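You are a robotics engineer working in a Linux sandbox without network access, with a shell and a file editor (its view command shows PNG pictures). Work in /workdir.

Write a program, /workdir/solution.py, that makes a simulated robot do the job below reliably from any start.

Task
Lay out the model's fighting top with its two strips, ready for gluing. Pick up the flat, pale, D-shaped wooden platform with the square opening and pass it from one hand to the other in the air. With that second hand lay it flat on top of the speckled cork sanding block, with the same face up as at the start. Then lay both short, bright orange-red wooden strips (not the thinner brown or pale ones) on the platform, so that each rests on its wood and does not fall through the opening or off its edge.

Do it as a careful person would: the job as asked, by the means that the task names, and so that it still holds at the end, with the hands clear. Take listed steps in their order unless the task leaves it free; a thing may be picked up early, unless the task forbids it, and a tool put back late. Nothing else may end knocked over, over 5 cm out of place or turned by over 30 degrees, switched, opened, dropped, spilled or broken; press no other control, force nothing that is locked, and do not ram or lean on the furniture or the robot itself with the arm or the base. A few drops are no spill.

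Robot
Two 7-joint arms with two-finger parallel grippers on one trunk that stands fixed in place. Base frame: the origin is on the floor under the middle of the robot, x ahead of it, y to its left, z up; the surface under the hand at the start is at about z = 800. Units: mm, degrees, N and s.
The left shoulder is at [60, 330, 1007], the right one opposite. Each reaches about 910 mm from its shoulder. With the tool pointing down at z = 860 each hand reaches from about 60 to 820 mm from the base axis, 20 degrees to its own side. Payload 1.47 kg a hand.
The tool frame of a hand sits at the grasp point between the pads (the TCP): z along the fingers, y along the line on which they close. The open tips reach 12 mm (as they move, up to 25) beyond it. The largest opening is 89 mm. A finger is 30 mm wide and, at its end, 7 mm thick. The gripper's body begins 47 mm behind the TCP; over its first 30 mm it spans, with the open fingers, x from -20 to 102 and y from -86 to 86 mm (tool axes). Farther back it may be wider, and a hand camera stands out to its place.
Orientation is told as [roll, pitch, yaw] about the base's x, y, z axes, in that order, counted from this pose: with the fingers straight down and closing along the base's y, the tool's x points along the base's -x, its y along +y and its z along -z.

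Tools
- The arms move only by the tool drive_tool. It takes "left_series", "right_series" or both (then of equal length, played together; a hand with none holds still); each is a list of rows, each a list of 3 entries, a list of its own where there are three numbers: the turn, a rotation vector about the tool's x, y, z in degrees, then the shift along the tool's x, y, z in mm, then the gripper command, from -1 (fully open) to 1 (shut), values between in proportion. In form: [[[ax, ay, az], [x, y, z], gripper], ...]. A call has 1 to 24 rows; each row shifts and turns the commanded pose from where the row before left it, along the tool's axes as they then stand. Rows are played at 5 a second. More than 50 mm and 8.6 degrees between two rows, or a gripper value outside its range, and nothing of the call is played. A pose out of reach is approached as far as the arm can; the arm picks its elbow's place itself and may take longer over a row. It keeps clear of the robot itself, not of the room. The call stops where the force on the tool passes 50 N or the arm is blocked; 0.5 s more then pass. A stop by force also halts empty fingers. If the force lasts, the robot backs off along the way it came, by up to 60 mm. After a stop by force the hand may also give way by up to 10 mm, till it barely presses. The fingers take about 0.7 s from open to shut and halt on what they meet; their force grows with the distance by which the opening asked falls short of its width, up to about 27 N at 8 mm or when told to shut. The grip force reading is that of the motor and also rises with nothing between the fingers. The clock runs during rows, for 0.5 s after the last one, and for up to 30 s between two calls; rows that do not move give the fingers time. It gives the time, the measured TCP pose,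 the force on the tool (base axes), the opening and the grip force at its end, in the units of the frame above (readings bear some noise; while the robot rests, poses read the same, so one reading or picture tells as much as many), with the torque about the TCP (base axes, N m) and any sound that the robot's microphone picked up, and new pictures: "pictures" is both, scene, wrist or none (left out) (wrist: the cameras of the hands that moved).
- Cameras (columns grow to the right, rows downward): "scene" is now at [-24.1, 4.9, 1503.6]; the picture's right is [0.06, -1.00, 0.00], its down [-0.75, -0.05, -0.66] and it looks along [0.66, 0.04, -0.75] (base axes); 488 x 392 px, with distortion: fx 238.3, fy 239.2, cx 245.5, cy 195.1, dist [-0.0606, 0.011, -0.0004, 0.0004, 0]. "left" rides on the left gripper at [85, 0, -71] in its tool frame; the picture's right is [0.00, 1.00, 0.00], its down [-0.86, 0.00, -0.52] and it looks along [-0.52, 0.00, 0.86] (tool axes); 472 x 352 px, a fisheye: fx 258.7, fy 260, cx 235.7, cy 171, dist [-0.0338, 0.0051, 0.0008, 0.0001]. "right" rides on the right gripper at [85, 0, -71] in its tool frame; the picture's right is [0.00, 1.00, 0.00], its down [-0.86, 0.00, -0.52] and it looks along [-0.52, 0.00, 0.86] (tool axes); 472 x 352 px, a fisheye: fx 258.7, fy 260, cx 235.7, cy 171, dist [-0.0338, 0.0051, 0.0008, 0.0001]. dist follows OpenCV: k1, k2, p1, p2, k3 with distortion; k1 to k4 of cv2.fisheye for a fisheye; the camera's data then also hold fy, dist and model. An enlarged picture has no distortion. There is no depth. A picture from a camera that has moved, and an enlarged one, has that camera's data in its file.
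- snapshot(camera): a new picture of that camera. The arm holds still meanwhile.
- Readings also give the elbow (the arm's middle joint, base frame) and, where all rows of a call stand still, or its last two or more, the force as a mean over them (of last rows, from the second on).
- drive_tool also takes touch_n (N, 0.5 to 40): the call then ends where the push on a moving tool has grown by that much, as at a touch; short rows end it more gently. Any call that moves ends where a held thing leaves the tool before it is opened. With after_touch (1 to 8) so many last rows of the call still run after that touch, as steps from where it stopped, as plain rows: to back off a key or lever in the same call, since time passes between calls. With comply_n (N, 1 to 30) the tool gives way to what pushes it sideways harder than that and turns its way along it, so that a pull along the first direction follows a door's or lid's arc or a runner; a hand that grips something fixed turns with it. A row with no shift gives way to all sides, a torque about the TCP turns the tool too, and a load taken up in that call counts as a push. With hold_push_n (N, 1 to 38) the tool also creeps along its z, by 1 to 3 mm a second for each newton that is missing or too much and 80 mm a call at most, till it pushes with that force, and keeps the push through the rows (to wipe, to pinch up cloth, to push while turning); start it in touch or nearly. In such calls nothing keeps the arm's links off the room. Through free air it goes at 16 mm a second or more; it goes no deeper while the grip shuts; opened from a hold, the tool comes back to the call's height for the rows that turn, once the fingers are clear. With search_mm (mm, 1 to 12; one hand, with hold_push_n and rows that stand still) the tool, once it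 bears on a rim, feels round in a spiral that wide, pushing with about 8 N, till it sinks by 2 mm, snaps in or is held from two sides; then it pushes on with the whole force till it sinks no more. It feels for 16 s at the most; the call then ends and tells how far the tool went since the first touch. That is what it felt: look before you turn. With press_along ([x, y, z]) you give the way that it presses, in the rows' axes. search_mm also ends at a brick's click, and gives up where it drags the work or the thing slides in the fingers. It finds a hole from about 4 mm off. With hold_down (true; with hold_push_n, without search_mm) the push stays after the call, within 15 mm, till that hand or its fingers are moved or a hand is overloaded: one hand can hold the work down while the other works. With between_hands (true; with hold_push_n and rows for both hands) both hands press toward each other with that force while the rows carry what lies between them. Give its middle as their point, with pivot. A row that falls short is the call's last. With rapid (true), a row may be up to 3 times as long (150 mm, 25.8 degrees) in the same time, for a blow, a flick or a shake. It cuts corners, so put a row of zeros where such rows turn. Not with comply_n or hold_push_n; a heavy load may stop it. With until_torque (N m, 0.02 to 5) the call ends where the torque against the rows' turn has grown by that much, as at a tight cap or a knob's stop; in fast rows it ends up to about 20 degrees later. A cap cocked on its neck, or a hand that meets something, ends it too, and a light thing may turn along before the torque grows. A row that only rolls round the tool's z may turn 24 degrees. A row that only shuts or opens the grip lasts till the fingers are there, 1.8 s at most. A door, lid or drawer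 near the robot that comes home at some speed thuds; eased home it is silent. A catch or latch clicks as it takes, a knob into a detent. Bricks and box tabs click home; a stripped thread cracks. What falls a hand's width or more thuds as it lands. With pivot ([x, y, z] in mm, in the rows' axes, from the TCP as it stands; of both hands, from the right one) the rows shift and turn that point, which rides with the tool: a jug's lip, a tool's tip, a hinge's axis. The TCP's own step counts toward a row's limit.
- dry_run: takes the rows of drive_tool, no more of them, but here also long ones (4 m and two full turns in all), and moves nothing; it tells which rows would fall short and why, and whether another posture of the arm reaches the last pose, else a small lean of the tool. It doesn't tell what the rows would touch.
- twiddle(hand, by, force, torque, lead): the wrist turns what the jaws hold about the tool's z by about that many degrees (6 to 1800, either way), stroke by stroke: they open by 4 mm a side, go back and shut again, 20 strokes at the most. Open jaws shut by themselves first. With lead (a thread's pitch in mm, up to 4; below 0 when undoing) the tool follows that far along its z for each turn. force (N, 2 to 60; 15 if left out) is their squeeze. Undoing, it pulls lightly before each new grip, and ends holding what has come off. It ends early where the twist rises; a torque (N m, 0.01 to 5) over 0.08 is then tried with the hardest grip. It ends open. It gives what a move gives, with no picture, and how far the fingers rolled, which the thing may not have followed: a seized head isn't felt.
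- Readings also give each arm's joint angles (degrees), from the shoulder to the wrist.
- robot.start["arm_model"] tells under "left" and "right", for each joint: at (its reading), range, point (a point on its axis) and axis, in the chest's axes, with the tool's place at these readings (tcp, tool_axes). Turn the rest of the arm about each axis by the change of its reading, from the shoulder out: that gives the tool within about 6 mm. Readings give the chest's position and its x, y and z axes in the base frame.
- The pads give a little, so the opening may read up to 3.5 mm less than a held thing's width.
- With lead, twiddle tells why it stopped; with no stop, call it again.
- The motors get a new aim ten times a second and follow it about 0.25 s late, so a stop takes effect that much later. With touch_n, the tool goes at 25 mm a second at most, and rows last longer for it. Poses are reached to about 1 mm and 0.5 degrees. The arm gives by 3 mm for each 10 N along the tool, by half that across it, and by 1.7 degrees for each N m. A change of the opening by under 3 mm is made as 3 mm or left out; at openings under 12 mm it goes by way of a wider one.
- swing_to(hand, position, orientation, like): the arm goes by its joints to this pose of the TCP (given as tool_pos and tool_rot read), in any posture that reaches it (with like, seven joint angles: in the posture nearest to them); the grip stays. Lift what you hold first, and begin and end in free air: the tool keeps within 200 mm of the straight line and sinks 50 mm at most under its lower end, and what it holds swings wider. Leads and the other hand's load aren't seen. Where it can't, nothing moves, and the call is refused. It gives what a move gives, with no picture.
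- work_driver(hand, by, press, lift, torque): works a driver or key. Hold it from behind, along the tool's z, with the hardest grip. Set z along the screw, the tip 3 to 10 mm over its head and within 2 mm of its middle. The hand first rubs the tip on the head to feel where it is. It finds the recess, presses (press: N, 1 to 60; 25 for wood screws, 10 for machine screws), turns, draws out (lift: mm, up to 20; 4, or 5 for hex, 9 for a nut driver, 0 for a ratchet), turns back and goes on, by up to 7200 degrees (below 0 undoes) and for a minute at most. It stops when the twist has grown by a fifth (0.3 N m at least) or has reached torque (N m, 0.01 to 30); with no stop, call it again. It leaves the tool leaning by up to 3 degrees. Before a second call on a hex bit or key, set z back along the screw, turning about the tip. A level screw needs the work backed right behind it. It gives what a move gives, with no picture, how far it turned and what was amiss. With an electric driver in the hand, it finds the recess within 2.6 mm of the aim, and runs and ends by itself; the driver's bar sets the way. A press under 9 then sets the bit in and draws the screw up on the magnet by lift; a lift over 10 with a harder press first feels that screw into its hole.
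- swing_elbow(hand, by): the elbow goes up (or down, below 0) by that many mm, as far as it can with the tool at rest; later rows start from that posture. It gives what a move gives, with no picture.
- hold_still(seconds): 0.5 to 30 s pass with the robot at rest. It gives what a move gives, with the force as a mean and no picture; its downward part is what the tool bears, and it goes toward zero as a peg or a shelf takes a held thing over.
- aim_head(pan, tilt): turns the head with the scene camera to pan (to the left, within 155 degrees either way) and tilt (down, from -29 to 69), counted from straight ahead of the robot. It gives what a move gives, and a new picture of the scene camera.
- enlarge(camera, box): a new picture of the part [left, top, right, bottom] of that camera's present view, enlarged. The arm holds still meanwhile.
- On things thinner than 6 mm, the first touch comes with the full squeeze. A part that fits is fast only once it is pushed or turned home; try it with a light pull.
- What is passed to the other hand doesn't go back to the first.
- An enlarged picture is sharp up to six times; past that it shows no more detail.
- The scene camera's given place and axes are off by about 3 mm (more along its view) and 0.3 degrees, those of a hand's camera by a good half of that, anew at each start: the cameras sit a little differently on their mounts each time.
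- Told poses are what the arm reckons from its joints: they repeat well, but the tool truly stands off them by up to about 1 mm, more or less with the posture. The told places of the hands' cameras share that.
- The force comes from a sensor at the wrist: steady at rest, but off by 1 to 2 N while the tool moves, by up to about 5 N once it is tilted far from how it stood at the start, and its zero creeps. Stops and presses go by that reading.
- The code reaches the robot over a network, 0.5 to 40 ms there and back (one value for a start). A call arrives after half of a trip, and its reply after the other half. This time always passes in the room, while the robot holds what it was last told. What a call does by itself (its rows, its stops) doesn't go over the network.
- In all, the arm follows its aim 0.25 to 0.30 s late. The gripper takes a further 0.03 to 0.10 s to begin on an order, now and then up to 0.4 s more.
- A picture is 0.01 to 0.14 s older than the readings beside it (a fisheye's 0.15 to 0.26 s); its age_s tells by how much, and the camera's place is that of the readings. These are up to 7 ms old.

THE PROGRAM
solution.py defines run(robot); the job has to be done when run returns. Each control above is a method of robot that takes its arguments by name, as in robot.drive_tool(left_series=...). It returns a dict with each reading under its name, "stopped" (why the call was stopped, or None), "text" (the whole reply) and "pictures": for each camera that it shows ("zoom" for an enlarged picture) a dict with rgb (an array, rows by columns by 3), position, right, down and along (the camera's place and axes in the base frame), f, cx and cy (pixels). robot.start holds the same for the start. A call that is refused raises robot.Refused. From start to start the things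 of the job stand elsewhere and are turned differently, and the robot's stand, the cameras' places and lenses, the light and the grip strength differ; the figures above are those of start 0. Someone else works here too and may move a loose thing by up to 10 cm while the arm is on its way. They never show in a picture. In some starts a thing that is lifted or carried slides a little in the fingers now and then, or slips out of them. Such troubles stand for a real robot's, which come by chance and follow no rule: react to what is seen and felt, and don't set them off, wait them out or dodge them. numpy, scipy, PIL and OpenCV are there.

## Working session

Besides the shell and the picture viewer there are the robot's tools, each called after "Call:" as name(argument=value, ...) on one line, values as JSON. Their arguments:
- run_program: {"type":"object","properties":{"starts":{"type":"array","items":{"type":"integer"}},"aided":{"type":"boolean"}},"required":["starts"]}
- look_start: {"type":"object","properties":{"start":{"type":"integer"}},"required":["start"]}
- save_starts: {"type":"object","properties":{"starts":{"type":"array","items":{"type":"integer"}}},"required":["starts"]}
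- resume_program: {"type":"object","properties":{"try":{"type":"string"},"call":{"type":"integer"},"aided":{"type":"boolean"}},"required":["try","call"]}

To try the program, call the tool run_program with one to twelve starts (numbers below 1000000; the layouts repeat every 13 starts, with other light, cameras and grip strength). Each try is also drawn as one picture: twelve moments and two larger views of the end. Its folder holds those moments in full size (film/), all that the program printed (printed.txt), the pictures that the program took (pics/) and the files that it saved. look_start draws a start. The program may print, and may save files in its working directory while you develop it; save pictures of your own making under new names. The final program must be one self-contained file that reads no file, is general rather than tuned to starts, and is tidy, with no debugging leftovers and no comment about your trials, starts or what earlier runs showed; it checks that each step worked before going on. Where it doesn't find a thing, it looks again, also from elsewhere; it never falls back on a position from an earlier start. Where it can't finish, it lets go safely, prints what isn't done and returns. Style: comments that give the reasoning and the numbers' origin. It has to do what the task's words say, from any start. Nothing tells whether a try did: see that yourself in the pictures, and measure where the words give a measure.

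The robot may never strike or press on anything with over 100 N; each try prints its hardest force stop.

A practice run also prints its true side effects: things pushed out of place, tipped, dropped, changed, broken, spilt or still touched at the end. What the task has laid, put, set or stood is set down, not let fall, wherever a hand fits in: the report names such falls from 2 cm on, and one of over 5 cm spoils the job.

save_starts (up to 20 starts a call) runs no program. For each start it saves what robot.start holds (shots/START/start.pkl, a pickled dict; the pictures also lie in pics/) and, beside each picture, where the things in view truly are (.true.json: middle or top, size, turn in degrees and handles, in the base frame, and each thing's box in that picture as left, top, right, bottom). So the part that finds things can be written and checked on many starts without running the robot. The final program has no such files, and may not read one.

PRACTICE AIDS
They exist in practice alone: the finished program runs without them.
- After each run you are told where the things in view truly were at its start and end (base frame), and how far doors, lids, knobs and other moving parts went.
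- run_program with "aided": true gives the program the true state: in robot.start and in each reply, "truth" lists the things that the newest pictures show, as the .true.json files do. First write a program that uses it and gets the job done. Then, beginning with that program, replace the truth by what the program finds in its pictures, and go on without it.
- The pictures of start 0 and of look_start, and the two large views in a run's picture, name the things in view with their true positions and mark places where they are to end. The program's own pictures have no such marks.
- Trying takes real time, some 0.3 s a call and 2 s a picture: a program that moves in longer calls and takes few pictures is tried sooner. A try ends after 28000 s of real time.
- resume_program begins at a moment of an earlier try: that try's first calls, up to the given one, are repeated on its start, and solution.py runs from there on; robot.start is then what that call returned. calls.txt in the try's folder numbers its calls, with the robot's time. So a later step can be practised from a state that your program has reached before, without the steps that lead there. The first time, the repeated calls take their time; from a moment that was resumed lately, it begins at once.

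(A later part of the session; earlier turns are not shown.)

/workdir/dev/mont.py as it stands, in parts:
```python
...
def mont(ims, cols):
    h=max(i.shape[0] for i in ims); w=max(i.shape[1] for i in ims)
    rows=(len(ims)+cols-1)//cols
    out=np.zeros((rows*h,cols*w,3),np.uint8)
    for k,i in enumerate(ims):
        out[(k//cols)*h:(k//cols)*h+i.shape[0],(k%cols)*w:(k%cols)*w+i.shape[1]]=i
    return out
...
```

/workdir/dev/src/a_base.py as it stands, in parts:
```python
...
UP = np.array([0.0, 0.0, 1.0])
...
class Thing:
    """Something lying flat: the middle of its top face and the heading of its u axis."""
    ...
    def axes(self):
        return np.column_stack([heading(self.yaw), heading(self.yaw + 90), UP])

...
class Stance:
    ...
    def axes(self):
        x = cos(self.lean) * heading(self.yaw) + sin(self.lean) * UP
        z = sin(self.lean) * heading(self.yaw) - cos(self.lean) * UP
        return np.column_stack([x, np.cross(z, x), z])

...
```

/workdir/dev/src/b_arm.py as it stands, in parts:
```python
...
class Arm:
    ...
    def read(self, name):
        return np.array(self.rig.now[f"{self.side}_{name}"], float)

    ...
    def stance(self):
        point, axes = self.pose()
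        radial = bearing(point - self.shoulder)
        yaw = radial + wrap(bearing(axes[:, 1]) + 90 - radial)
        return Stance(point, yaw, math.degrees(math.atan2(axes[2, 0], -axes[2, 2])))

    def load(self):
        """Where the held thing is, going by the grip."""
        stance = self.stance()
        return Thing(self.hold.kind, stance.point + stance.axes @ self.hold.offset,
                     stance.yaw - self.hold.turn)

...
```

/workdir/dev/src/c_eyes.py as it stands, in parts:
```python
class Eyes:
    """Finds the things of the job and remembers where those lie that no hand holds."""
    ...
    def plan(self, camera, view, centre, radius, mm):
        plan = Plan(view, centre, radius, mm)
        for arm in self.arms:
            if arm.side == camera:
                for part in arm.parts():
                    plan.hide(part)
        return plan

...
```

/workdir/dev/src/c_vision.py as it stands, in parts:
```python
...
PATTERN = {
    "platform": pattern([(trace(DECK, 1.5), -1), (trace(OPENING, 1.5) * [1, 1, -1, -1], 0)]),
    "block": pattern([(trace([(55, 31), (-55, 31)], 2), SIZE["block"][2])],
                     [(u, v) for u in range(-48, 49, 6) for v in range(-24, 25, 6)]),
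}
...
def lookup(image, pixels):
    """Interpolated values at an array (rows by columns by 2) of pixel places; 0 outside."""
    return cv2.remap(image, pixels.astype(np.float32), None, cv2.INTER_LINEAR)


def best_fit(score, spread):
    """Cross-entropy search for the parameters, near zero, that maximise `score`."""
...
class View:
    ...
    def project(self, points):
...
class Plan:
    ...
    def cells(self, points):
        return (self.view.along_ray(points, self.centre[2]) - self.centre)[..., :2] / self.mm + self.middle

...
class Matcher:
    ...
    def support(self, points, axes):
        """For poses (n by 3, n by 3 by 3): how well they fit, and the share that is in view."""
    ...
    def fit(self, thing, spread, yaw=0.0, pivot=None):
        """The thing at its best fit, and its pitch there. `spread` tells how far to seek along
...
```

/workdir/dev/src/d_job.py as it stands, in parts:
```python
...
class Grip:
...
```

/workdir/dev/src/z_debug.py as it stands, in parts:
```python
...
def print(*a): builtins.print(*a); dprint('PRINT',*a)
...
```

```bash
cd /workdir; grep -v -E '^[0-9]+ (t[0-9]+ [lr] |snapshot|enlarge)' runs/017_start3/debug.txt | cut -c1-170 | head -150
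```

```text
>> pass_platform
1 t4 SWING left p [ 196.2  705.7 1089.7] q [-80 -31   8 131   6  59  -4] ez 1284 None
2 t8 SWING right p [ 196.9 -706.5 1090.1] q [-80 -31   8 131   6  59  -4] ez 1284 None
>> search 
>> search_tile scene  [ 629.3 -162.7  800. ]
   SIGHT scene block 230 [430.8 -38.8 830. ] 63.2 s0.92 err [-7.2  4.2  0. ] 2.2 tilt 0
   SIGHT scene block 230 [420.   -8.6 830. ] 153.3 s0.86 err [-18.   34.4   0. ] -87.7 tilt 0
   SIGHT scene block 105 [431.4 -39.2 830. ] 62.0 s0.89 err [-6.6  3.8  0. ] 1.0 tilt 0
   SIGHT scene block 105 [401.1 -64.5 830. ] 173.5 s0.42 err [-36.9 -21.5   0. ] -67.5 tilt 0
      blob [ 771.5 -160.8  804.5] 51.0 x 4.6 red 0.62 light 4.4
   SIGHT scene strip 230 [ 771.5 -160.8  804.5] 66.7 s0.62 err [-3.5  5.2 -2. ] 1.7 tilt 0
>> search 
>> search_tile scene  [ 629.3 -162.7  800. ]
      blob [ 771.6 -160.5  804.5] 50.4 x 4.7 red 0.62 light 4.4
   SIGHT scene strip 230 [ 771.6 -160.5  804.5] 66.9 s0.62 err [-3.4  5.5 -2. ] 1.9 tilt 0
>> search_tile scene  [319.5 -82.6 800. ]
>> search_tile scene  [ 549.2 -472.6  800. ]
>> search_tile scene  [709.4 147.1 800. ]
   SIGHT scene platform 230 [777.  103.  804.5] 274.9 s0.76 err [-4.  6. -2.] 0.9 tilt 0
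   SIGHT scene platform 80 [775.5 102.  804.5] 273.8 s0.77 err [-5.5  5.  -2. ] -0.2 tilt 0
   SIGHT scene platform 80 [828.5 167.  804.5] -0.0 s0.32 err [47.5 70.  -2. ] 86.0 tilt 0
>> reach_for ('platform', array([775.5, 102. , 804.5]), np.float64(273.8)) 
>> approach 
<< approach ('left', ('pass', 0, 58))
>> measure left ('platform', array([775.5, 102. , 804.5]), np.float64(273.8))
   SIGHT left platform 80 [781.6  96.4 804.5] 273.9 s0.86 err [ 0.6 -0.6 -2. ] -0.1 tilt 0
   SIGHT left platform 80 [729.3  54.9 804.5] 270.1 s0.49 err [-51.7 -42.1  -2. ] -3.9 tilt 0
>> lower Stance(point=array([780.6, 110.4, 821.8]), yaw=np.float64(273.93179247226834), lean=58)
<< lower 1.5014330791186694
>> take left ('pass', 0, 58) ('platform', array([781.6,  96.4, 804.5]), np.float64(273.9))
>> approach 
<< approach ('left', (array([574.1,  54.8, 875. ]), -90))
   HOLD before [-8.7  0.  22.1] 58 err [ 0.2 -0.5 -0.1] 0.1 tilt 1
>> measure_hold left
   hold fit 0.8253849702007306 (0.94, array([ 0.4,  0.7,  1.3,  0. , -0.4,  0. ]))
   HOLD after [-8.4 -0.  22.6] 57.6 err [ 0.2 -1.1 -0.1] 0.1 tilt 1
>> lay_platform
>> approach 
40 t69 SWING left p [ 196.8  705.2 1090.2] q [-80 -31   8 132   6  59  -4] ez 1284 None
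<< approach ('right', 90)
   HOLD before [ 6.7  0.  35.2] 60 err [-1.5 -1.   0.7] -0.9 tilt 1
>> measure_hold right
   hold fit 0.8443290612478993 (0.93, array([ 0.9, -0.6, -1.7,  0. , -4.7,  0. ]))
   HOLD after [ 8.8  0.  34.6] 55.4 err [-1.1 -1.2  2.8] -0.9 tilt 1
>> measure right ('block', array([431.4, -39.2, 830. ]), np.float64(62.0))
   SIGHT right block 105 [436.1 -44.8 830. ] 61.2 s0.85 err [-1.9 -1.8  0. ] 0.2 tilt 0
   SIGHT right block 105 [426.9 -11.1 830. ] 148.7 s0.81 err [-11.1  31.9   0. ] 87.7 tilt 0
>> set_down right [436.1 -44.8 833. ] 151.24653507547117 ('block', array([436.1, -44.8, 830. ]), np.float64(61.2))
>> lower Stance(point=array([406.8, -28.7, 845.5]), yaw=np.float64(331.2465350754712), lean=np.float64(55.385192133578954))
<< lower 5.749754400184202
>> measure right ('block', array([436.1, -44.8, 830. ]), np.float64(61.2))
   SIGHT right block 105 [433.8 -43.1 830. ] 60.8 s0.48 err [-4.2 -0.1  0. ] -0.2 tilt 0
   SIGHT right block 105 [428.  -10.9 830. ] 148.0 s0.30 err [-10.   32.1   0. ] 87.0 tilt 0
PRINT Trying again: the block isn't where it was.
>> back_off
>> lay_platform
>> stand_aside right
>> approach 
<< approach ('right', None)
>> search 
>> search_tile scene  [436.1 -44.8 800. ]
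   SIGHT scene block 230 [432.2 -39.1 830. ] 61.8 s0.87 err [-5.8  3.9  0. ] 0.8 tilt 0
   SIGHT scene block 105 [431.4 -39.2 830. ] 61.9 s0.89 err [-6.6  3.8  0. ] 0.9 tilt 0
   SIGHT scene block 105 [401.3 -63.6 830. ] 172.6 s0.43 err [-36.7 -20.6   0. ] -68.4 tilt 0
>> approach 
<< approach ('right', 90)
   HOLD before [ 8.8  0.  34.6] 55.4 err [-0.5 -1.7  3.5] -1.0 tilt 4
>> measure_hold right
   hold fit 0.8528766718531396 (0.95, array([ 0.3, -0.8, -1.5,  0. ,  0.9,  0. ]))
   HOLD after [ 8.5  0.  35. ] 56.2 err [-0.3 -1.8  3.1] -1.0 tilt 4
>> measure right ('block', array([431.4, -39.2, 830. ]), np.float64(61.9))
   SIGHT right block 105 [437.  -45.2 830. ] 61.7 s0.86 err [-1.  -2.2  0. ] 0.7 tilt 0
   SIGHT right block 105 [427.1 -13.1 830. ] 150.0 s0.82 err [-10.9  29.9   0. ] 89.0 tilt 0
>> set_down right [437.  -45.2 833. ] 151.69907868011958 ('block', array([437. , -45.2, 830. ]), np.float64(61.7))
>> lower Stance(point=array([407.3, -29.2, 845.4]), yaw=np.float64(331.69907868011956), lean=np.float64(56.23532006396485))
<< lower 5.70284106947372
>> measure right ('block', array([437. , -45.2, 830. ]), np.float64(61.7))
   SIGHT right block 105 [435.3 -43.4 830. ] 59.2 s0.58 err [-2.7 -0.4  0. ] -1.8 tilt 0
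   SIGHT right block 105 [427.4 -15.  830. ] 153.8 s0.29 err [-10.6  28.    0. ] -87.2 tilt 0
PRINT Trying again: the block isn't where it was.
>> back_off
>> put_aside right
>> approach 
<< approach ('right', (array([544.1, -95.2, 803. ]), -214.09952699017413))
>> set_down right [544.1 -95.2 803. ] -214.09952699017413
>> lower Stance(point=array([516.1, -76.2, 815.4]), yaw=-34.09952699017413, lean=np.float64(56.23532006396485))
<< lower 13.20284106947372
PRINT Trying again: the platform doesn't come to rest where it should.
>> back_off
>> lay_platform
>> stand_aside right
>> approach 
<< approach ('right', None)
>> search 
>> search_tile scene  [437.  -45.2 800. ]
   SIGHT scene block 230 [431.9 -38.5 830. ] 61.8 s0.87 err [-6.1  4.5  0. ] -0.2 tilt 0
   SIGHT scene block 230 [435.5 -31.7 830. ] 62.6 s0.67 err [-2.5 11.3  0. ] 0.6 tilt 0
   SIGHT scene block 105 [431.3 -38.7 830. ] 62.0 s0.90 err [-6.7  4.3  0. ] 0.0 tilt 0
   SIGHT scene block 105 [400.8 -66.3 830. ] -2.4 s0.40 err [-37.2 -23.3   0. ] -64.4 tilt 0
>> approach 
PRINT Trying again: the right hand didn't arrive (out of reach).
>> back_off
>> put_aside right
>> approach 
<< approach ('right', (array([484.1, 114.8, 803. ]), -193.61326664247724))
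>> set_down right [484.1 114.8 803. ] -193.61326664247724
>> lower Stance(point=array([451.2, 122.8, 815.4]), yaw=-13.613266642477242, lean=np.float64(56.23532006396485))
<< lower 5.20284106947372
>> lay_platform
>> reach_for ('platform', array([484.1, 114.8, 803. ]), -193.6) 
>> approach 
101 DRY right hand would fall short: row 3, 4, 5 (row 3: the arm is stretched; short by 6.0 mm and 6.0 degrees; another posture of the arm reaches the last pose)
102 DRY right hand would fall short: row 5, 6, 7 (row 5: the arm is stretched; short by 15.0 mm and 0.0 degrees; another posture of the arm reaches the last pose)
103 DRY right hand would fall short: row 5, 6, 7 (row 5: joint 6 at its end (1 is at the shoulder); short by 60.0 mm and 9.0 degrees; another posture of the arm reaches t
<< approach ('right', ('carry', 180, 32))
>> measure right ('platform', array([484.1, 114.8, 803. ]), -193.6)
   SIGHT right platform 80 [484.9 114.5 803. ] 166.3 s0.82 err [ 0.9 -2.5 -0.5] -0.7 tilt 0
   SIGHT right platform 80 [446.3 124.  803. ] 346.4 s0.21 err [-37.7   7.   -0.5] 179.4 tilt 0
>> lower Stance(point=array([482.3, 115.1, 820.1]), yaw=np.float64(-13.690658681949344), lean=32)
<< lower -1.5758767385349302
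>> take right ('carry', 180, 32) ('platform', array([484.9, 114.5, 803. ]), np.float64(-193.7))
>> approach 
<< approach ('right', 180)
   HOLD before [-8.3  0.  18.3] 32 err [-0.2  0.2 -0.4] 0.0 tilt 0
>> measure_hold right
   hold fit 0.7920553759171782 (0.92, array([-0.5, -2. ,  2.3,  0. , -0.7,  0. ]))
   HOLD after [-9.4  0.  17.6] 31.3 err [-0.7 -0.9 -0.3] 0.0 tilt 0
>> measure right ('block', array([431.3, -38.7, 830. ]), np.float64(62.0))
   SIGHT right block 105 [438.7 -43.6 830. ] 61.5 s0.92 err [ 0.7 -0.6  0. ] -0.5 tilt 0
   SIGHT right block 105 [443.4 -34.8 830. ] 61.4 s0.78 err [5.4 8.2 0. ] -0.6 tilt 0
>> set_down right [438.7 -43.6 833. ] 241.54229069192027 ('block', array([438.7, -43.6, 830. ]), np.float64(61.5))
>> lower Stance(point=array([438.2, -44.6, 852.9]), yaw=np.float64(421.54229069192024), lean=np.float64(31.309307207312372))
<< lower -0.2260164456916982
>> measure right ('block', array([438.7, -43.6, 830. ]), np.float64(61.5))
   SIGHT right block 105 [439.3 -43.5 830. ] 62.3 s0.69 err [ 1.3 -0.5  0. ] 0.3 tilt 0
   SIGHT right block 105 [422.1 -12.9 830. ] 16.0 s0.37 err [-15.9  30.1   0. ] -46.0 tilt 0
>> measure right ('platform', array([438.7, -43.6, 833. ]), np.float64(241.5))
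   SIGHT right platform 80 [440.6 -44.  833. ] 241.3 s0.83 err [ 0.6 -1.  -0.5] -0.7 tilt 0
   SIGHT right platform 80 [374.1  -3.7 833. ] 0.1 s0.43 err [-65.9  39.3  -0.5] 118.1 tilt 0
>> lay_strip ('platform', array([440.6, -44. , 833. ]), np.float64(241.3)) 1
132 t189 SWING right p [ 196.8 -705.8 1090.3] q [-80 -31   8 131   6  59  -5] ez 1283 None
>> search 
>> search_tile scene  [437.  -45.2 800. ]
>> search_tile scene  [ 356.9 -355.1  800. ]
>> search_tile scene  [127.2  34.9 800. ]
>> search_tile scene  [ 746.8 -125.4  800. ]
      blob [ 771.  -161.8  804.5] 49.1 x 4.8 red 0.63 light 4.4
   SIGHT scene strip 230 [ 771.  -161.8  804.5] 66.7 s0.63 err [-4.   4.2 -2. ] 1.7 tilt 0
>> search_tile scene  [517.2 264.6 800. ]
      blob [414.7 229.3 804.5] 53.1 x 5.4 red 0.69 light 4.3
```

View /workdir/runs/017_start3/film.png

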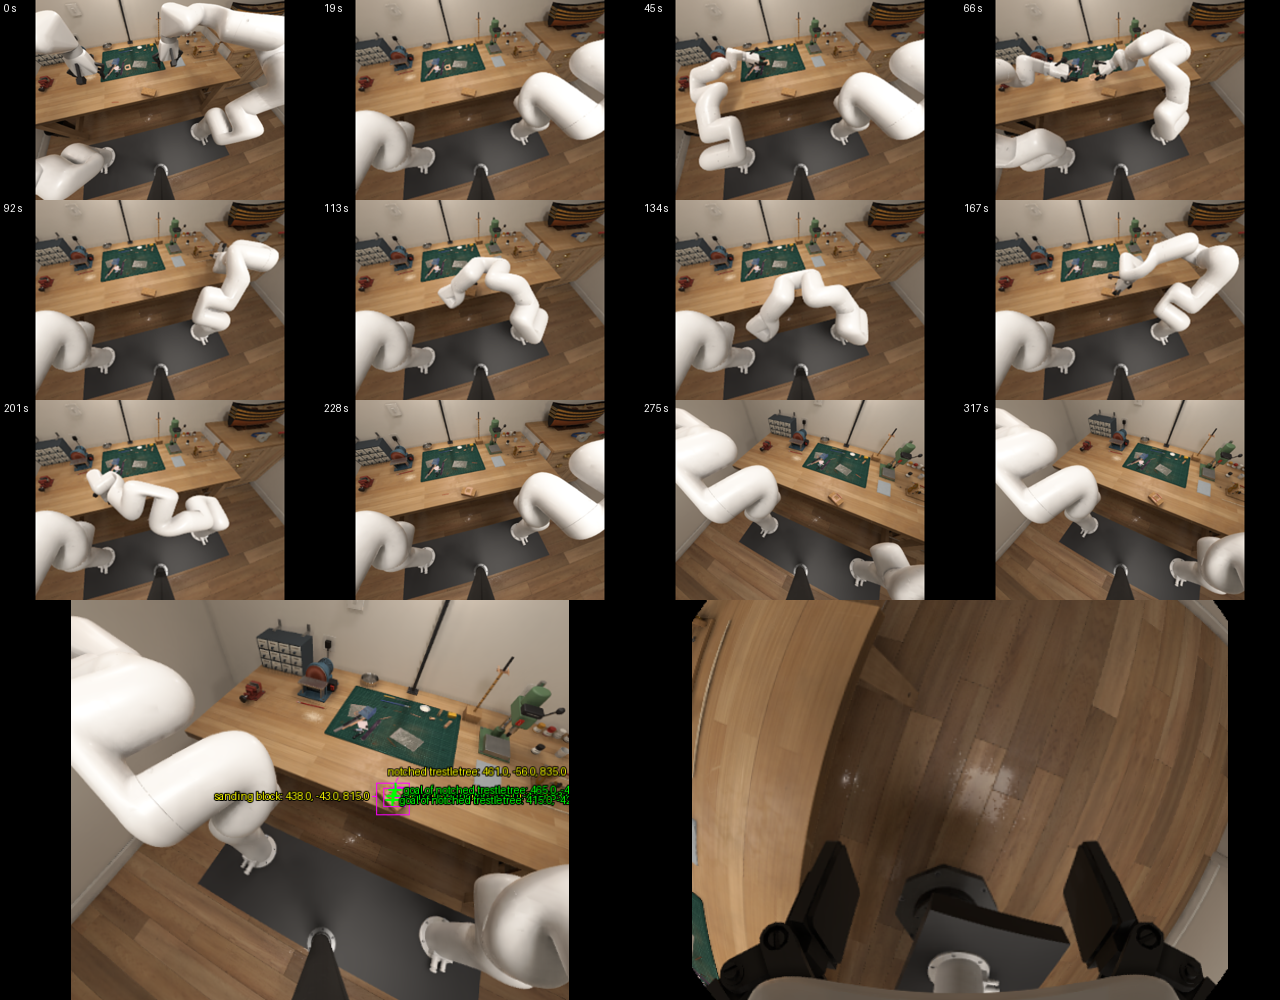

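```bash
cd /workdir; grep -v -E '^[0-9]+ (t[0-9]+ [lr] |snapshot|enlarge)' runs/017_start3/debug.txt | sed 's/np.float64//g; s/array//g' | cut -c1-150 | tail -n +151 | grep -v -E 'search_tile|approach|lower S' | head -90; echo; echo =====5;  grep -v -E '^[0-9]+ (t[0-9]+ [lr] |snapshot|enlarge)' runs/017_start5/debug.txt | sed 's/np.float64//g; s/array//g' | cut -c1-150 | grep -v -E 'search_tile|>> approach|lower S|SIGHT scene| s0.[0-3]' | head -110
```

```text
   SIGHT scene strip 230 [414.7 229.3 804.5] 79.5 s0.69 err [-8.3  2.3  1. ] -0.5 tilt 0
      blob [414.8 229.  804.5] 55.0 x 5.2 red 0.76 light 4.3
   SIGHT scene strip 65 [414.8 229.  804.5] 79.3 s0.76 err [-8.2  2.   1. ] -0.7 tilt 0
>> reach_for ('strip', ([414.8, 229. , 804.5]), 79.3) 
>> measure right ('strip', ([414.8, 229. , 804.5]), 79.3)
      blob [425.7 229.3 804.5] 53.5 x 5.2 red 0.77 light 4.1
   SIGHT right strip 65 [425.7 229.3 804.5] 79.3 s0.77 err [2.7 2.3 1. ] -0.7 tilt 0
<< lower -0.6909083394700701
>> take right ('carry', 0, 0) ('strip', ([425.7, 229.3, 804.5]), 79.3)
PRINT Trying again: the right hand missed the strip.
>> back_off
154 t214 SWING right p [ 196.4 -705.9 1089.9] q [-80 -31   8 132   6  59  -5] ez 1283 None
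>> lay_strip ('platform', ([440.6, -44. , 833. ]), (241.3)) 1
>> reach_for ('strip', ([425.7, 229.3, 804.5]), 79.3) 
>> measure right ('strip', ([425.7, 229.3, 804.5]), 79.3)
PRINT Trying again: the strip isn't where it was.
>> back_off
162 t228 SWING right p [ 197.8 -705.6 1090.1] q [-81 -31   8 131   6  59  -5] ez 1284 None
>> lay_strip ('platform', ([440.6, -44. , 833. ]), (241.3)) 1
>> search 
      blob [467.7 147.6 804.5] 52.1 x 5.7 red 0.66 light 4.4
   SIGHT scene strip 230 [467.7 147.6 804.5] 88.2 s0.66 err [-7.3  3.6  1. ] -0.8 tilt 0
      blob [467.6 146.2 804.5] 54.1 x 5.1 red 0.75 light 4.4
   SIGHT scene strip 65 [467.6 146.2 804.5] 87.8 s0.75 err [-7.4  2.2  1. ] -1.2 tilt 0
>> reach_for ('strip', ([467.6, 146.2, 804.5]), 87.8) 
>> measure right ('strip', ([467.6, 146.2, 804.5]), 87.8)
      blob [477.5 146.5 804.5] 53.3 x 5.3 red 0.77 light 4.2
   SIGHT right strip 65 [477.5 146.5 804.5] 88.3 s0.77 err [2.5 2.5 1. ] -0.7 tilt 0
<< lower -0.8909083394701156
>> take right ('carry', 0, 0) ('strip', ([477.5, 146.5, 804.5]), 88.3)
   HOLD before [ 0.   0.  21.9] 0 err [ 1.2  2.3 -0.2] -0.7 tilt 1
>> measure_hold right
   HOLD after [-0.  -0.  21.9] 0.3 err [ 1.2  2.3 -0.2] -0.7 tilt 1
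>> measure right ('platform', ([440.6, -44. , 833. ]), (241.3))
   SIGHT right platform 80 [442.4 -42.1 833. ] 241.2 s0.83 err [ 2.4  0.9 -0.5] -0.8 tilt 0
   SIGHT right platform 80 [448.8   1.  833. ] 240.6 s0.26 err [ 8.8 44.  -0.5] -1.4 tilt 0
>> set_down right [462.3 -54.8 836. ] 421.20252808364603 ('platform', ([442.4, -42.1, 833. ]), (241.2))
<< lower 1.1857419016332642
>> measure right ('platform', ([442.4, -42.1, 833. ]), (241.2))
   SIGHT right platform 80 [441.9 -42.8 833. ] 241.2 s0.84 err [1.9 0.2 0.5] 0.2 tilt 0
   SIGHT right platform 80 [456.2   6.2 833. ] 90.5 s0.18 err [16.2 49.2  0.5] -150.5 tilt 0
>> measure right ('platform', ([441.9, -42.8, 833. ]), (241.2)) ('strip', ([462.3, -54.8, 836. ]), (421.2))
   SIGHT right platform 80 [442.1 -42.7 833. ] 240.8 s0.79 err [ 2.1  0.3 -0.5] -0.2 tilt 0
   SIGHT right platform 80 [396.5 -20.4 833. ] 61.2 s0.27 err [-43.5  22.6  -0.5] -179.8 tilt 0
      blob [464.6 -54.6 836. ] 54.2 x 5.2 red 0.78 light 4.1
   SIGHT right strip 65 [464.6 -54.6 836. ] 61.2 s0.78 err [ 2.6  1.4 -0.5] -0.8 tilt 0
>> lay_strip ('platform', ([442.1, -42.7, 833. ]), (240.8)) -1
196 t270 SWING right p [ 196.3 -706.  1090. ] q [-59 -31  -8 132  -6  59   5] ez 1284 None
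>> search 
      blob [479.7 -54.5 804.5] 56.0 x 5.3 red 0.66 light 4.4
   SIGHT scene strip 230 [479.7 -54.5 804.5] 60.9 s0.66 err [ 17.7   1.5 -32. ] -1.1 tilt 0
      blob [ 771.2 -161.3  804.5] 50.2 x 4.7 red 0.62 light 4.4
      blob [479.3 -54.6 804.5] 56.8 x 5.3 red 0.69 light 4.4
   SIGHT scene strip 230 [ 771.2 -161.3  804.5] 66.3 s0.62 err [-3.8  4.7 -2. ] 1.3 tilt 0
   SIGHT scene strip 230 [479.3 -54.6 804.5] 60.6 s0.69 err [ 17.3   1.4 -32. ] -1.4 tilt 0
      blob [816.7 500.2 804.5] 135.2 x 12.6 red 1.10 light 3.6
      blob [ 770.6 -161.3  804.5] 50.5 x 4.7 red 0.65 light 4.4
   SIGHT scene strip 230 [ 770.6 -161.3  804.5] 66.6 s0.65 err [-4.4  4.7 -2. ] 1.6 tilt 0
      blob [ 911.8 -735.9  804.5] 86.9 x 13.6 red 1.13 light 3.4
      blob [ 911.1 -738.7  804.5] 93.7 x 13.5 red 1.14 light 3.4
      blob [ 775.8 -166.2  804.5] 50.5 x 4.2 red 0.57 light 4.5
257 aim_head {'pan': 25.5, 'tilt': 59.7} None
      blob [480.3 -59.1 804.5] 55.1 x 5.2 red 0.65 light 4.4
   SIGHT scene strip 230 [480.3 -59.1 804.5] 60.6 s0.65 err [ 18.3  -3.1 -32. ] -1.4 tilt 0
      blob [ 771.8 -163.5  804.5] 49.3 x 4.7 red 0.62 light 4.4
      blob [480.1 -59.2 804.5] 55.6 x 5.5 red 0.68 light 4.4
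   SIGHT scene strip 230 [ 771.8 -163.5  804.5] 66.7 s0.62 err [-3.2  2.5 -2. ] 1.7 tilt 0
   SIGHT scene strip 230 [480.1 -59.2 804.5] 60.8 s0.68 err [ 18.1  -3.2 -32. ] -1.2 tilt 0
      blob [ 771.8 -164.1  804.5] 53.5 x 5.1 red 0.75 light 4.4
   SIGHT scene strip 65 [ 771.8 -164.1  804.5] 67.2 s0.75 err [-3.2  1.9 -2. ] 2.2 tilt 0
>> reach_for ('strip', ([ 771.8, -164.1,  804.5]), 67.2) 
>> measure right ('strip', ([ 771.8, -164.1,  804.5]), 67.2)
      blob [ 776.  -167.   804.5] 54.0 x 5.1 red 0.73 light 4.4
   SIGHT right strip 65 [ 776.  -167.   804.5] 65.1 s0.73 err [ 1. -1. -2.] 0.1 tilt 0
<< lower -0.20256910676482676
>> take right ('carry', 0, 30) ('strip', ([ 776. , -167. ,  804.5]), 65.1)
   HOLD before [-12.5   0.   22.9] 30 err [-0.5 -0.3 -0.7] -0.2 tilt 1
>> measure_hold right
      blob [453.7 -50.  878.8] 40.4 x 3.9 red 0.76 light 4.2
   HOLD after [-12.5  -0.   22.9] 30.1 err [-0.5 -0.3 -0.7] -0.2 tilt 1
>> measure right ('platform', ([442.1, -42.7, 833. ]), (240.8))
   SIGHT right platform 80 [442.  -44.3 833. ] 240.9 s0.84 err [ 2.  -1.3 -0.5] -0.1 tilt 0
   SIGHT right platform 80 [470.5 -14.9 833. ] 239.8 s0.26 err [30.5 28.1 -0.5] -1.2 tilt 0
>> set_down right [420.8 -34.1 836. ] 420.92534909049283 ('platform', ([442. , -44.3, 833. ]), (240.9))
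<< lower -0.9755089177840546
>> measure right ('platform', ([442. , -44.3, 833. ]), (240.9))
   SIGHT right platform 80 [442.2 -44.6 833. ] 240.8 s0.74 err [ 1.2 -1.6  0.5] -0.2 tilt 0
   SIGHT right platform 80 [374.7   2.7 833. ] -0.3 s0.51 err [-66.3  45.7   0.5] 118.7 tilt 0
>> measure right ('platform', ([442.2, -44.6, 833. ]), (240.8)) ('strip', ([464.6, -54.6, 836. ]), (421.2)) ('strip', ([420.8, -34.1, 836. ]), (420.9)
   SIGHT right platform 80 [440.8 -43.5 833. ] 240.8 s0.83 err [ 0.8 -1.5 -0.5] -0.2 tilt 0

=====5
>> pass_platform
1 t4 SWING left p [ 196.5  705.7 1090.5] q [-80 -31   8 132   5  59  -4] ez 1284 None
2 t8 SWING right p [ 196.6 -706.2 1090.2] q [-81 -31   8 131   6  59  -4] ez 1283 None
>> search 
      blob [458.9 -25.4 804.5] 52.2 x 5.3 red 0.68 light 4.3
      blob [459.  -25.4 804.5] 53.6 x 5.1 red 0.75 light 4.2
>> reach_for ('platform', ([787.6,  99.5, 804.5]), (273.2)) 
<< approach ('left', ('pass', 0, 58))
>> measure left ('platform', ([787.6,  99.5, 804.5]), (273.2))
   SIGHT left platform 80 [779.7  95.1 804.5] 274.2 s0.82 err [-1.3 -1.9 -2. ] 0.2 tilt 0
   SIGHT left platform 80 [829.8  93.8 804.5] 270.6 s0.44 err [48.8 -3.2 -2. ] -3.4 tilt 0
<< lower 1.7014330791187149
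>> take left ('pass', 0, 58) ('platform', ([779.7,  95.1, 804.5]), (274.2))
<< approach ('left', (([559.4,  -4.7, 875. ]), -90))
   HOLD before [-8.7  0.  22.1] 58 err [ 0.  -1.6  0.7] 0.2 tilt 0
>> measure_hold left
   hold fit 0.7951180535473761 (0.98, ([ 0.5, -0.7, -2.1,  0. ,  0. ,  0. ]))
   HOLD after [-8.7  0.  22.2] 57.9 err [ 0.  -1.7  0.7] 0.2 tilt 0
>> lay_platform
36 t60 SWING left p [ 196.   705.4 1089.9] q [-80 -31   8 132   6  59  -4] ez 1283 None
<< approach ('right', 270)
   HOLD before [ 6.7  0.  35.2] 60 err [-0.2 -1.8  1.2] -0.2 tilt 1
>> measure_hold right
   hold fit 0.819861304557763 (0.9, ([ 4.4,  2. , -1.2,  0. , -3.6,  0. ]))
   HOLD after [10.1 -0.  38. ] 56.4 err [-0.2  2.2  2.9] -0.2 tilt 1
>> measure right ('block', ([ 467.3, -131. ,  830. ]), (0.0))
   SIGHT right block 105 [ 462.3 -134.   830. ] -0.0 s0.81 err [-1.7  0.   0. ] -0.0 tilt 0
   SIGHT right block 105 [ 438.2 -157.4  830. ] 88.8 s0.59 err [-25.8 -23.4   0. ] 88.8 tilt 0
>> set_down right [ 462.3 -134.   833. ] 269.9879945136445 ('block', ([ 462.3, -134. ,  830. ]), (-0.0))
<< lower 1.3138986905145202
>> measure right ('block', ([ 462.3, -134. ,  830. ]), (-0.0))
   SIGHT right block 105 [ 460.9 -127.1  830. ] -0.9 s0.61 err [-3.1  2.9  0. ] -0.9 tilt 0
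   SIGHT right block 105 [ 414.1 -160.6  830. ] 119.5 s0.47 err [-49.9 -30.6   0. ] -60.5 tilt 0
PRINT Trying again: the block isn't where it was.
>> back_off
>> lay_platform
>> stand_aside right
<< approach ('right', None)
>> search 
      blob [458.9 -25.  804.5] 51.5 x 5.3 red 0.67 light 4.3
<< approach ('right', 270)
   HOLD before [10.1 -0.  38. ] 56.4 err [-0.3  2.2  1. ] -0.3 tilt 0
>> measure_hold right
   hold fit 0.835607978412414 (0.9, ([-0.4,  2. , -1.9,  0. , -4.2,  0. ]))
   HOLD after [11.6 -0.  36.1] 52.3 err [-0.3  1.4  3.2] -0.3 tilt 0
>> measure right ('block', ([ 466.9, -126.9,  830. ]), (0.0))
   SIGHT right block 105 [ 462.  -129.7  830. ] 0.2 s0.83 err [-2.   0.3  0. ] 0.2 tilt 0
   SIGHT right block 105 [ 435.3 -150.6  830. ] 82.1 s0.65 err [-28.7 -20.6   0. ] 82.1 tilt 0
>> set_down right [ 462.  -129.7  833. ] 270.2010549073135 ('block', ([ 462. , -129.7,  830. ]), (0.2))
<< lower 3.9988050992006947
>> measure right ('block', ([ 462. , -129.7,  830. ]), (0.2))
   SIGHT right block 105 [ 402.1 -126.6  830. ] 171.2 s0.45 err [-61.9   0.4   0. ] -8.8 tilt 0
   SIGHT right block 105 [ 401.4 -128.7  830. ] 7.5 s0.44 err [-62.6  -1.7   0. ] 7.5 tilt 0
PRINT Trying again: the block isn't where it was.
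>> back_off
>> put_aside right
<< approach ('right', (([ 499.4, -244.7,  803. ]), -109.01581001653912))
>> set_down right [ 499.4 -244.7  803. ] -109.01581001653912
<< lower 6.998805099200695
>> lay_platform
88 t122 SWING right p [ 196.2 -706.  1090.9] q [-81 -31   8 132   6  59  -5] ez 1283 None
>> search 
      blob [459.  -24.7 804.5] 52.4 x 5.3 red 0.67 light 4.2
>> reach_for ('platform', ([ 499.4, -244.7,  803. ]), -109.0) 
<< approach ('right', ('carry', 180, 20))
>> measure right ('platform', ([ 499.4, -244.7,  803. ]), -109.0)
   SIGHT right platform 80 [ 497.9 -243.2  803. ] 250.8 s0.82 err [-2.1  2.8 -0.5] -0.2 tilt 0
<< lower 0.13209337287651124
>> take right ('carry', 180, 20) ('platform', ([ 497.9, -243.2,  803. ]), (-109.2))
PRINT Trying again: the right hand missed the platform.
>> back_off
105 t147 SWING right p [ 196.1 -706.2 1090. ] q [-81 -31   8 132   6  59  -5] ez 1284 None
>> lay_platform
>> reach_for ('platform', ([ 497.9, -243.2,  803. ]), (-109.2)) 
<< approach ('right', ('carry', 180, 20))
>> measure right ('platform', ([ 497.9, -243.2,  803. ]), (-109.2))
   SIGHT right platform 80 [ 461.1 -320.6  803. ] 252.0 s0.88 err [-0.9  3.4 -0.5] -0.0 tilt 0
PRINT Trying again: the platform isn't where it was.
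>> back_off
112 t160 SWING right p [ 196.6 -706.3 1090.3] q [-80 -31   8 131   6  59  -5] ez 1284 None
>> lay_platform
>> search 
      blob [460.3 -31.9 804.5] 39.0 x 5.2 red 0.68 light 4.3
>> reach_for ('platform', ([ 463.9, -320.4,  804.5]), (251.5)) 
<< approach ('right', ('carry', 180, 20))
>> measure right ('platform', ([ 463.9, -320.4,  804.5]), (251.5))
   SIGHT right platform 80 [ 460.9 -320.7  804.5] 251.8 s0.82 err [-1.1  3.3  1. ] -0.2 tilt 0
<< lower -1.3679066271234888
>> take right ('carry', 180, 20) ('platform', ([ 460.9, -320.7,  804.5]), (251.8))
<< approach ('right', 180)
   HOLD before [-7.   0.  17.4] 20 err [ 1.8  0.1 -0.5] 0.3 tilt 0
>> measure_hold right
   hold fit 0.6391850284551419 (0.83, ([-0.2,  2.5,  0.4,  0. , -1.4,  0. ]))
PRINT Trying again: the platform sits askew in the right hand.
>> back_off
>> lay_platform
<< approach ('right', 180)
   HOLD before [-7.   0.  17.4] 20 err [ 2.1  0.1 -0.1] -0.2 tilt 0
>> measure_hold right
   hold fit 0.6520474068111657 (0.83, ([ 0.3,  2.7,  0.8,  0. , -2.1,  0. ]))
   HOLD after [-7.1 -0.  17.1] 18.0 err [1.9 0.1 0.2] -0.2 tilt 0
>> measure right ('block', ([ 467.5, -123.7,  830. ]), (0.0))
   SIGHT right block 105 [ 464.5 -123.7  830. ] 0.0 s0.91 err [0.5 3.3 0. ] 0.0 tilt 0
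   SIGHT right block 105 [ 464.5 -123.7  830. ] 0.0 s0.91 err [0.5 3.3 0. ] 0.0 tilt 0
>> set_down right [ 464.5 -123.7  833. ] 180.0168185477973 ('block', ([ 464.5, -123.7,  830. ]), (0.0))
<< lower 0.02186305538623401
>> measure right ('block', ([ 464.5, -123.7,  830. ]), (0.0))
   SIGHT right block 105 [ 468.3 -123.9  830. ] 0.3 s0.80 err [4.3 3.1 0. ] 0.3 tilt 0
   SIGHT right block 105 [ 489.5 -127.7  830. ] 89.9 s0.43 err [25.5 -0.7  0. ] 89.9 tilt 0
>> measure right ('platform', ([ 464.5, -123.7,  833. ]), (180.0))
```

```bash
cd /workdir; cat > dev/off.py <<'E'
import pickle,glob,sys,numpy as np,cv2,time
sys.path.insert(0,'/workdir/dev')
from mont import mont
def dprint(*a): pass
src=''.join(open('/workdir/dev/src/'+f).read() for f in ('a_base.py','b_arm.py','c_vision.py','c_eyes.py','d_job.py'))
exec(src)
np.set_printoptions(precision=1,suppress=True,linewidth=200)
NAMES={'platform':'fighting top','block':'sanding block','strip':'notched trestletree'}
def log(run):
    out=[]
    with open(run+'/log.pkl','rb') as f:
        while True:
            try: out.append(pickle.load(f))
            except EOFError: return out
def truths(e,kind): return [Thing(kind,np.array(t['centre'],float)+UP*(t['size'][2]/2-(0.5 if kind!='block' else 0)),t['yaw'],t.get('tilt',0)) for t in e['truth'] if t['name']==NAMES[kind]]
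def centre_of(v,z=803):
    H,W=v.rgb.shape[:2]; L=v.lens; d=v.axes@[(W/2-L['cx'])/L['f'],(H/2-L['cy'])/L['f'],1]
    return v.eye+d*(z-v.eye[2])/d[2]
def g8(a,lo,hi): return cv2.cvtColor((np.clip((a-lo)/(hi-lo),0,1)*255).astype(np.uint8),cv2.COLOR_GRAY2BGR)
def bgr(p):
    st=np.arange(-p.middle,p.middle+1)*p.mm; x,y=np.meshgrid(st,st)
    im=lookup(p.view.rgb,p.view.project(p.centre+np.stack([x,y,0*x],-1)))
    return (im*(0.5+0.5*p.shown[...,None]))[:,:,::-1].clip(0,255).astype(np.uint8).copy()
class FakeRig:
    def __init__(s,e): s.now=e['now']
def setup(e):
    rig=FakeRig(e); arms=[Arm(rig,x) for x in ('left','right')]
    for a in arms:
        if a.side in e.get('hold',{}):
            k,turn,lean,off=e['hold'][a.side]; a.hold=Grip(k,'carry',turn,lean,off,73.7 if k=='platform' and turn%180==0 else 56.6 if k=='platform' else 5,84,69)
    cam=e['args'].get('camera')
    return Eyes(rig,arms),next((a for a in arms if a.side==cam),None),cam,View(e['pic'])
def draw(im,p,T,col=(255,0,0)):
    O=PATTERN[T.kind]
    for c in p.cells(T.point+O[:,:2]@T.axes[:,:2].T): cv2.circle(im,tuple(int(round(x)) for x in c),1,col,-1)
    return im
E
cat > /tmp/t7.py <<'E'
from off import *
ims=[]
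for run in sorted(glob.glob('runs/017*')):
    for e in log(run):
        if e['name']=='enlarge' and e['tag'].endswith('measure_hold'):
            eyes,arm,cam,v=setup(e)
            if arm.hold.kind!='platform': continue
            T=truths(e,'platform')[0]; st=arm.stance()
            p=eyes.plan(cam,v,T.point,50,0.5); m=Matcher('platform',p); out=[]
            H=Thing('',T.point,st.yaw).axes
            for pitch in range(-10,11,2):
                R=Rotation.from_rotvec(H[:,1]*pitch,degrees=True).as_matrix()@T.axes
                f=lambda ch: m.support(T.point+ch@H.T,np.repeat(R[None],len(ch),0))[0]
                b=best_fit(f,[2,2,3]); out.append(f(b[None])[0])
            print(run[9:],e['n'],round(st.lean),arm.hold.turn,'tilt',T.score,np.round(np.array(out)*100).astype(int))
            if len(ims)<12 and (st.lean<25 or arm.side=='right') and run[-1]=='5':
                p=eyes.plan(cam,v,T.point,50,0.25); m=Matcher('platform',p); r,_=m.fit(T,[2,2,3,0,0,1])
                ims+=[bgr(p),draw(g8(p.blue+np.minimum(p.red,0),-.5,-.1),p,r),((m.layers+1)*127).astype(np.uint8)]
cv2.imwrite('/tmp/m.png',mont(ims[:9],3))
E
PYTHONPATH=dev:$PYTHONPATH python3 /tmp/t7.py
```

```text
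start0 48 58 0 tilt 0 [72 74 75 77 78 78 77 76 73 68 63]
start0 60 60 180 tilt 0 [72 75 78 81 84 84 82 77 72 66 58]
start3 32 58 0 tilt 1 [68 70 72 73 75 76 76 75 73 69 64]
start3 44 60 180 tilt 1 [72 75 78 78 76 73 71 66 60 51 51]
start3 63 55 180 tilt 4 [66 69 72 75 78 79 79 79 77 73 69]
start3 118 32 180 tilt 0 [55 62 67 71 72 73 72 70 68 65 62]
start5 28 58 0 tilt 0 [71 73 74 75 76 77 76 75 73 69 64]
start5 40 60 180 tilt 1 [68 72 74 74 74 71 67 65 60 55 48]
start5 61 57 180 tilt 0 [70 72 74 74 73 71 68 64 59 56 50]
start5 130 20 180 tilt 0 [41 42 45 52 54 54 51 46 47 41 39]
start5 134 20 180 tilt 0 [39 41 44 49 52 51 49 48 49 47 39]
```

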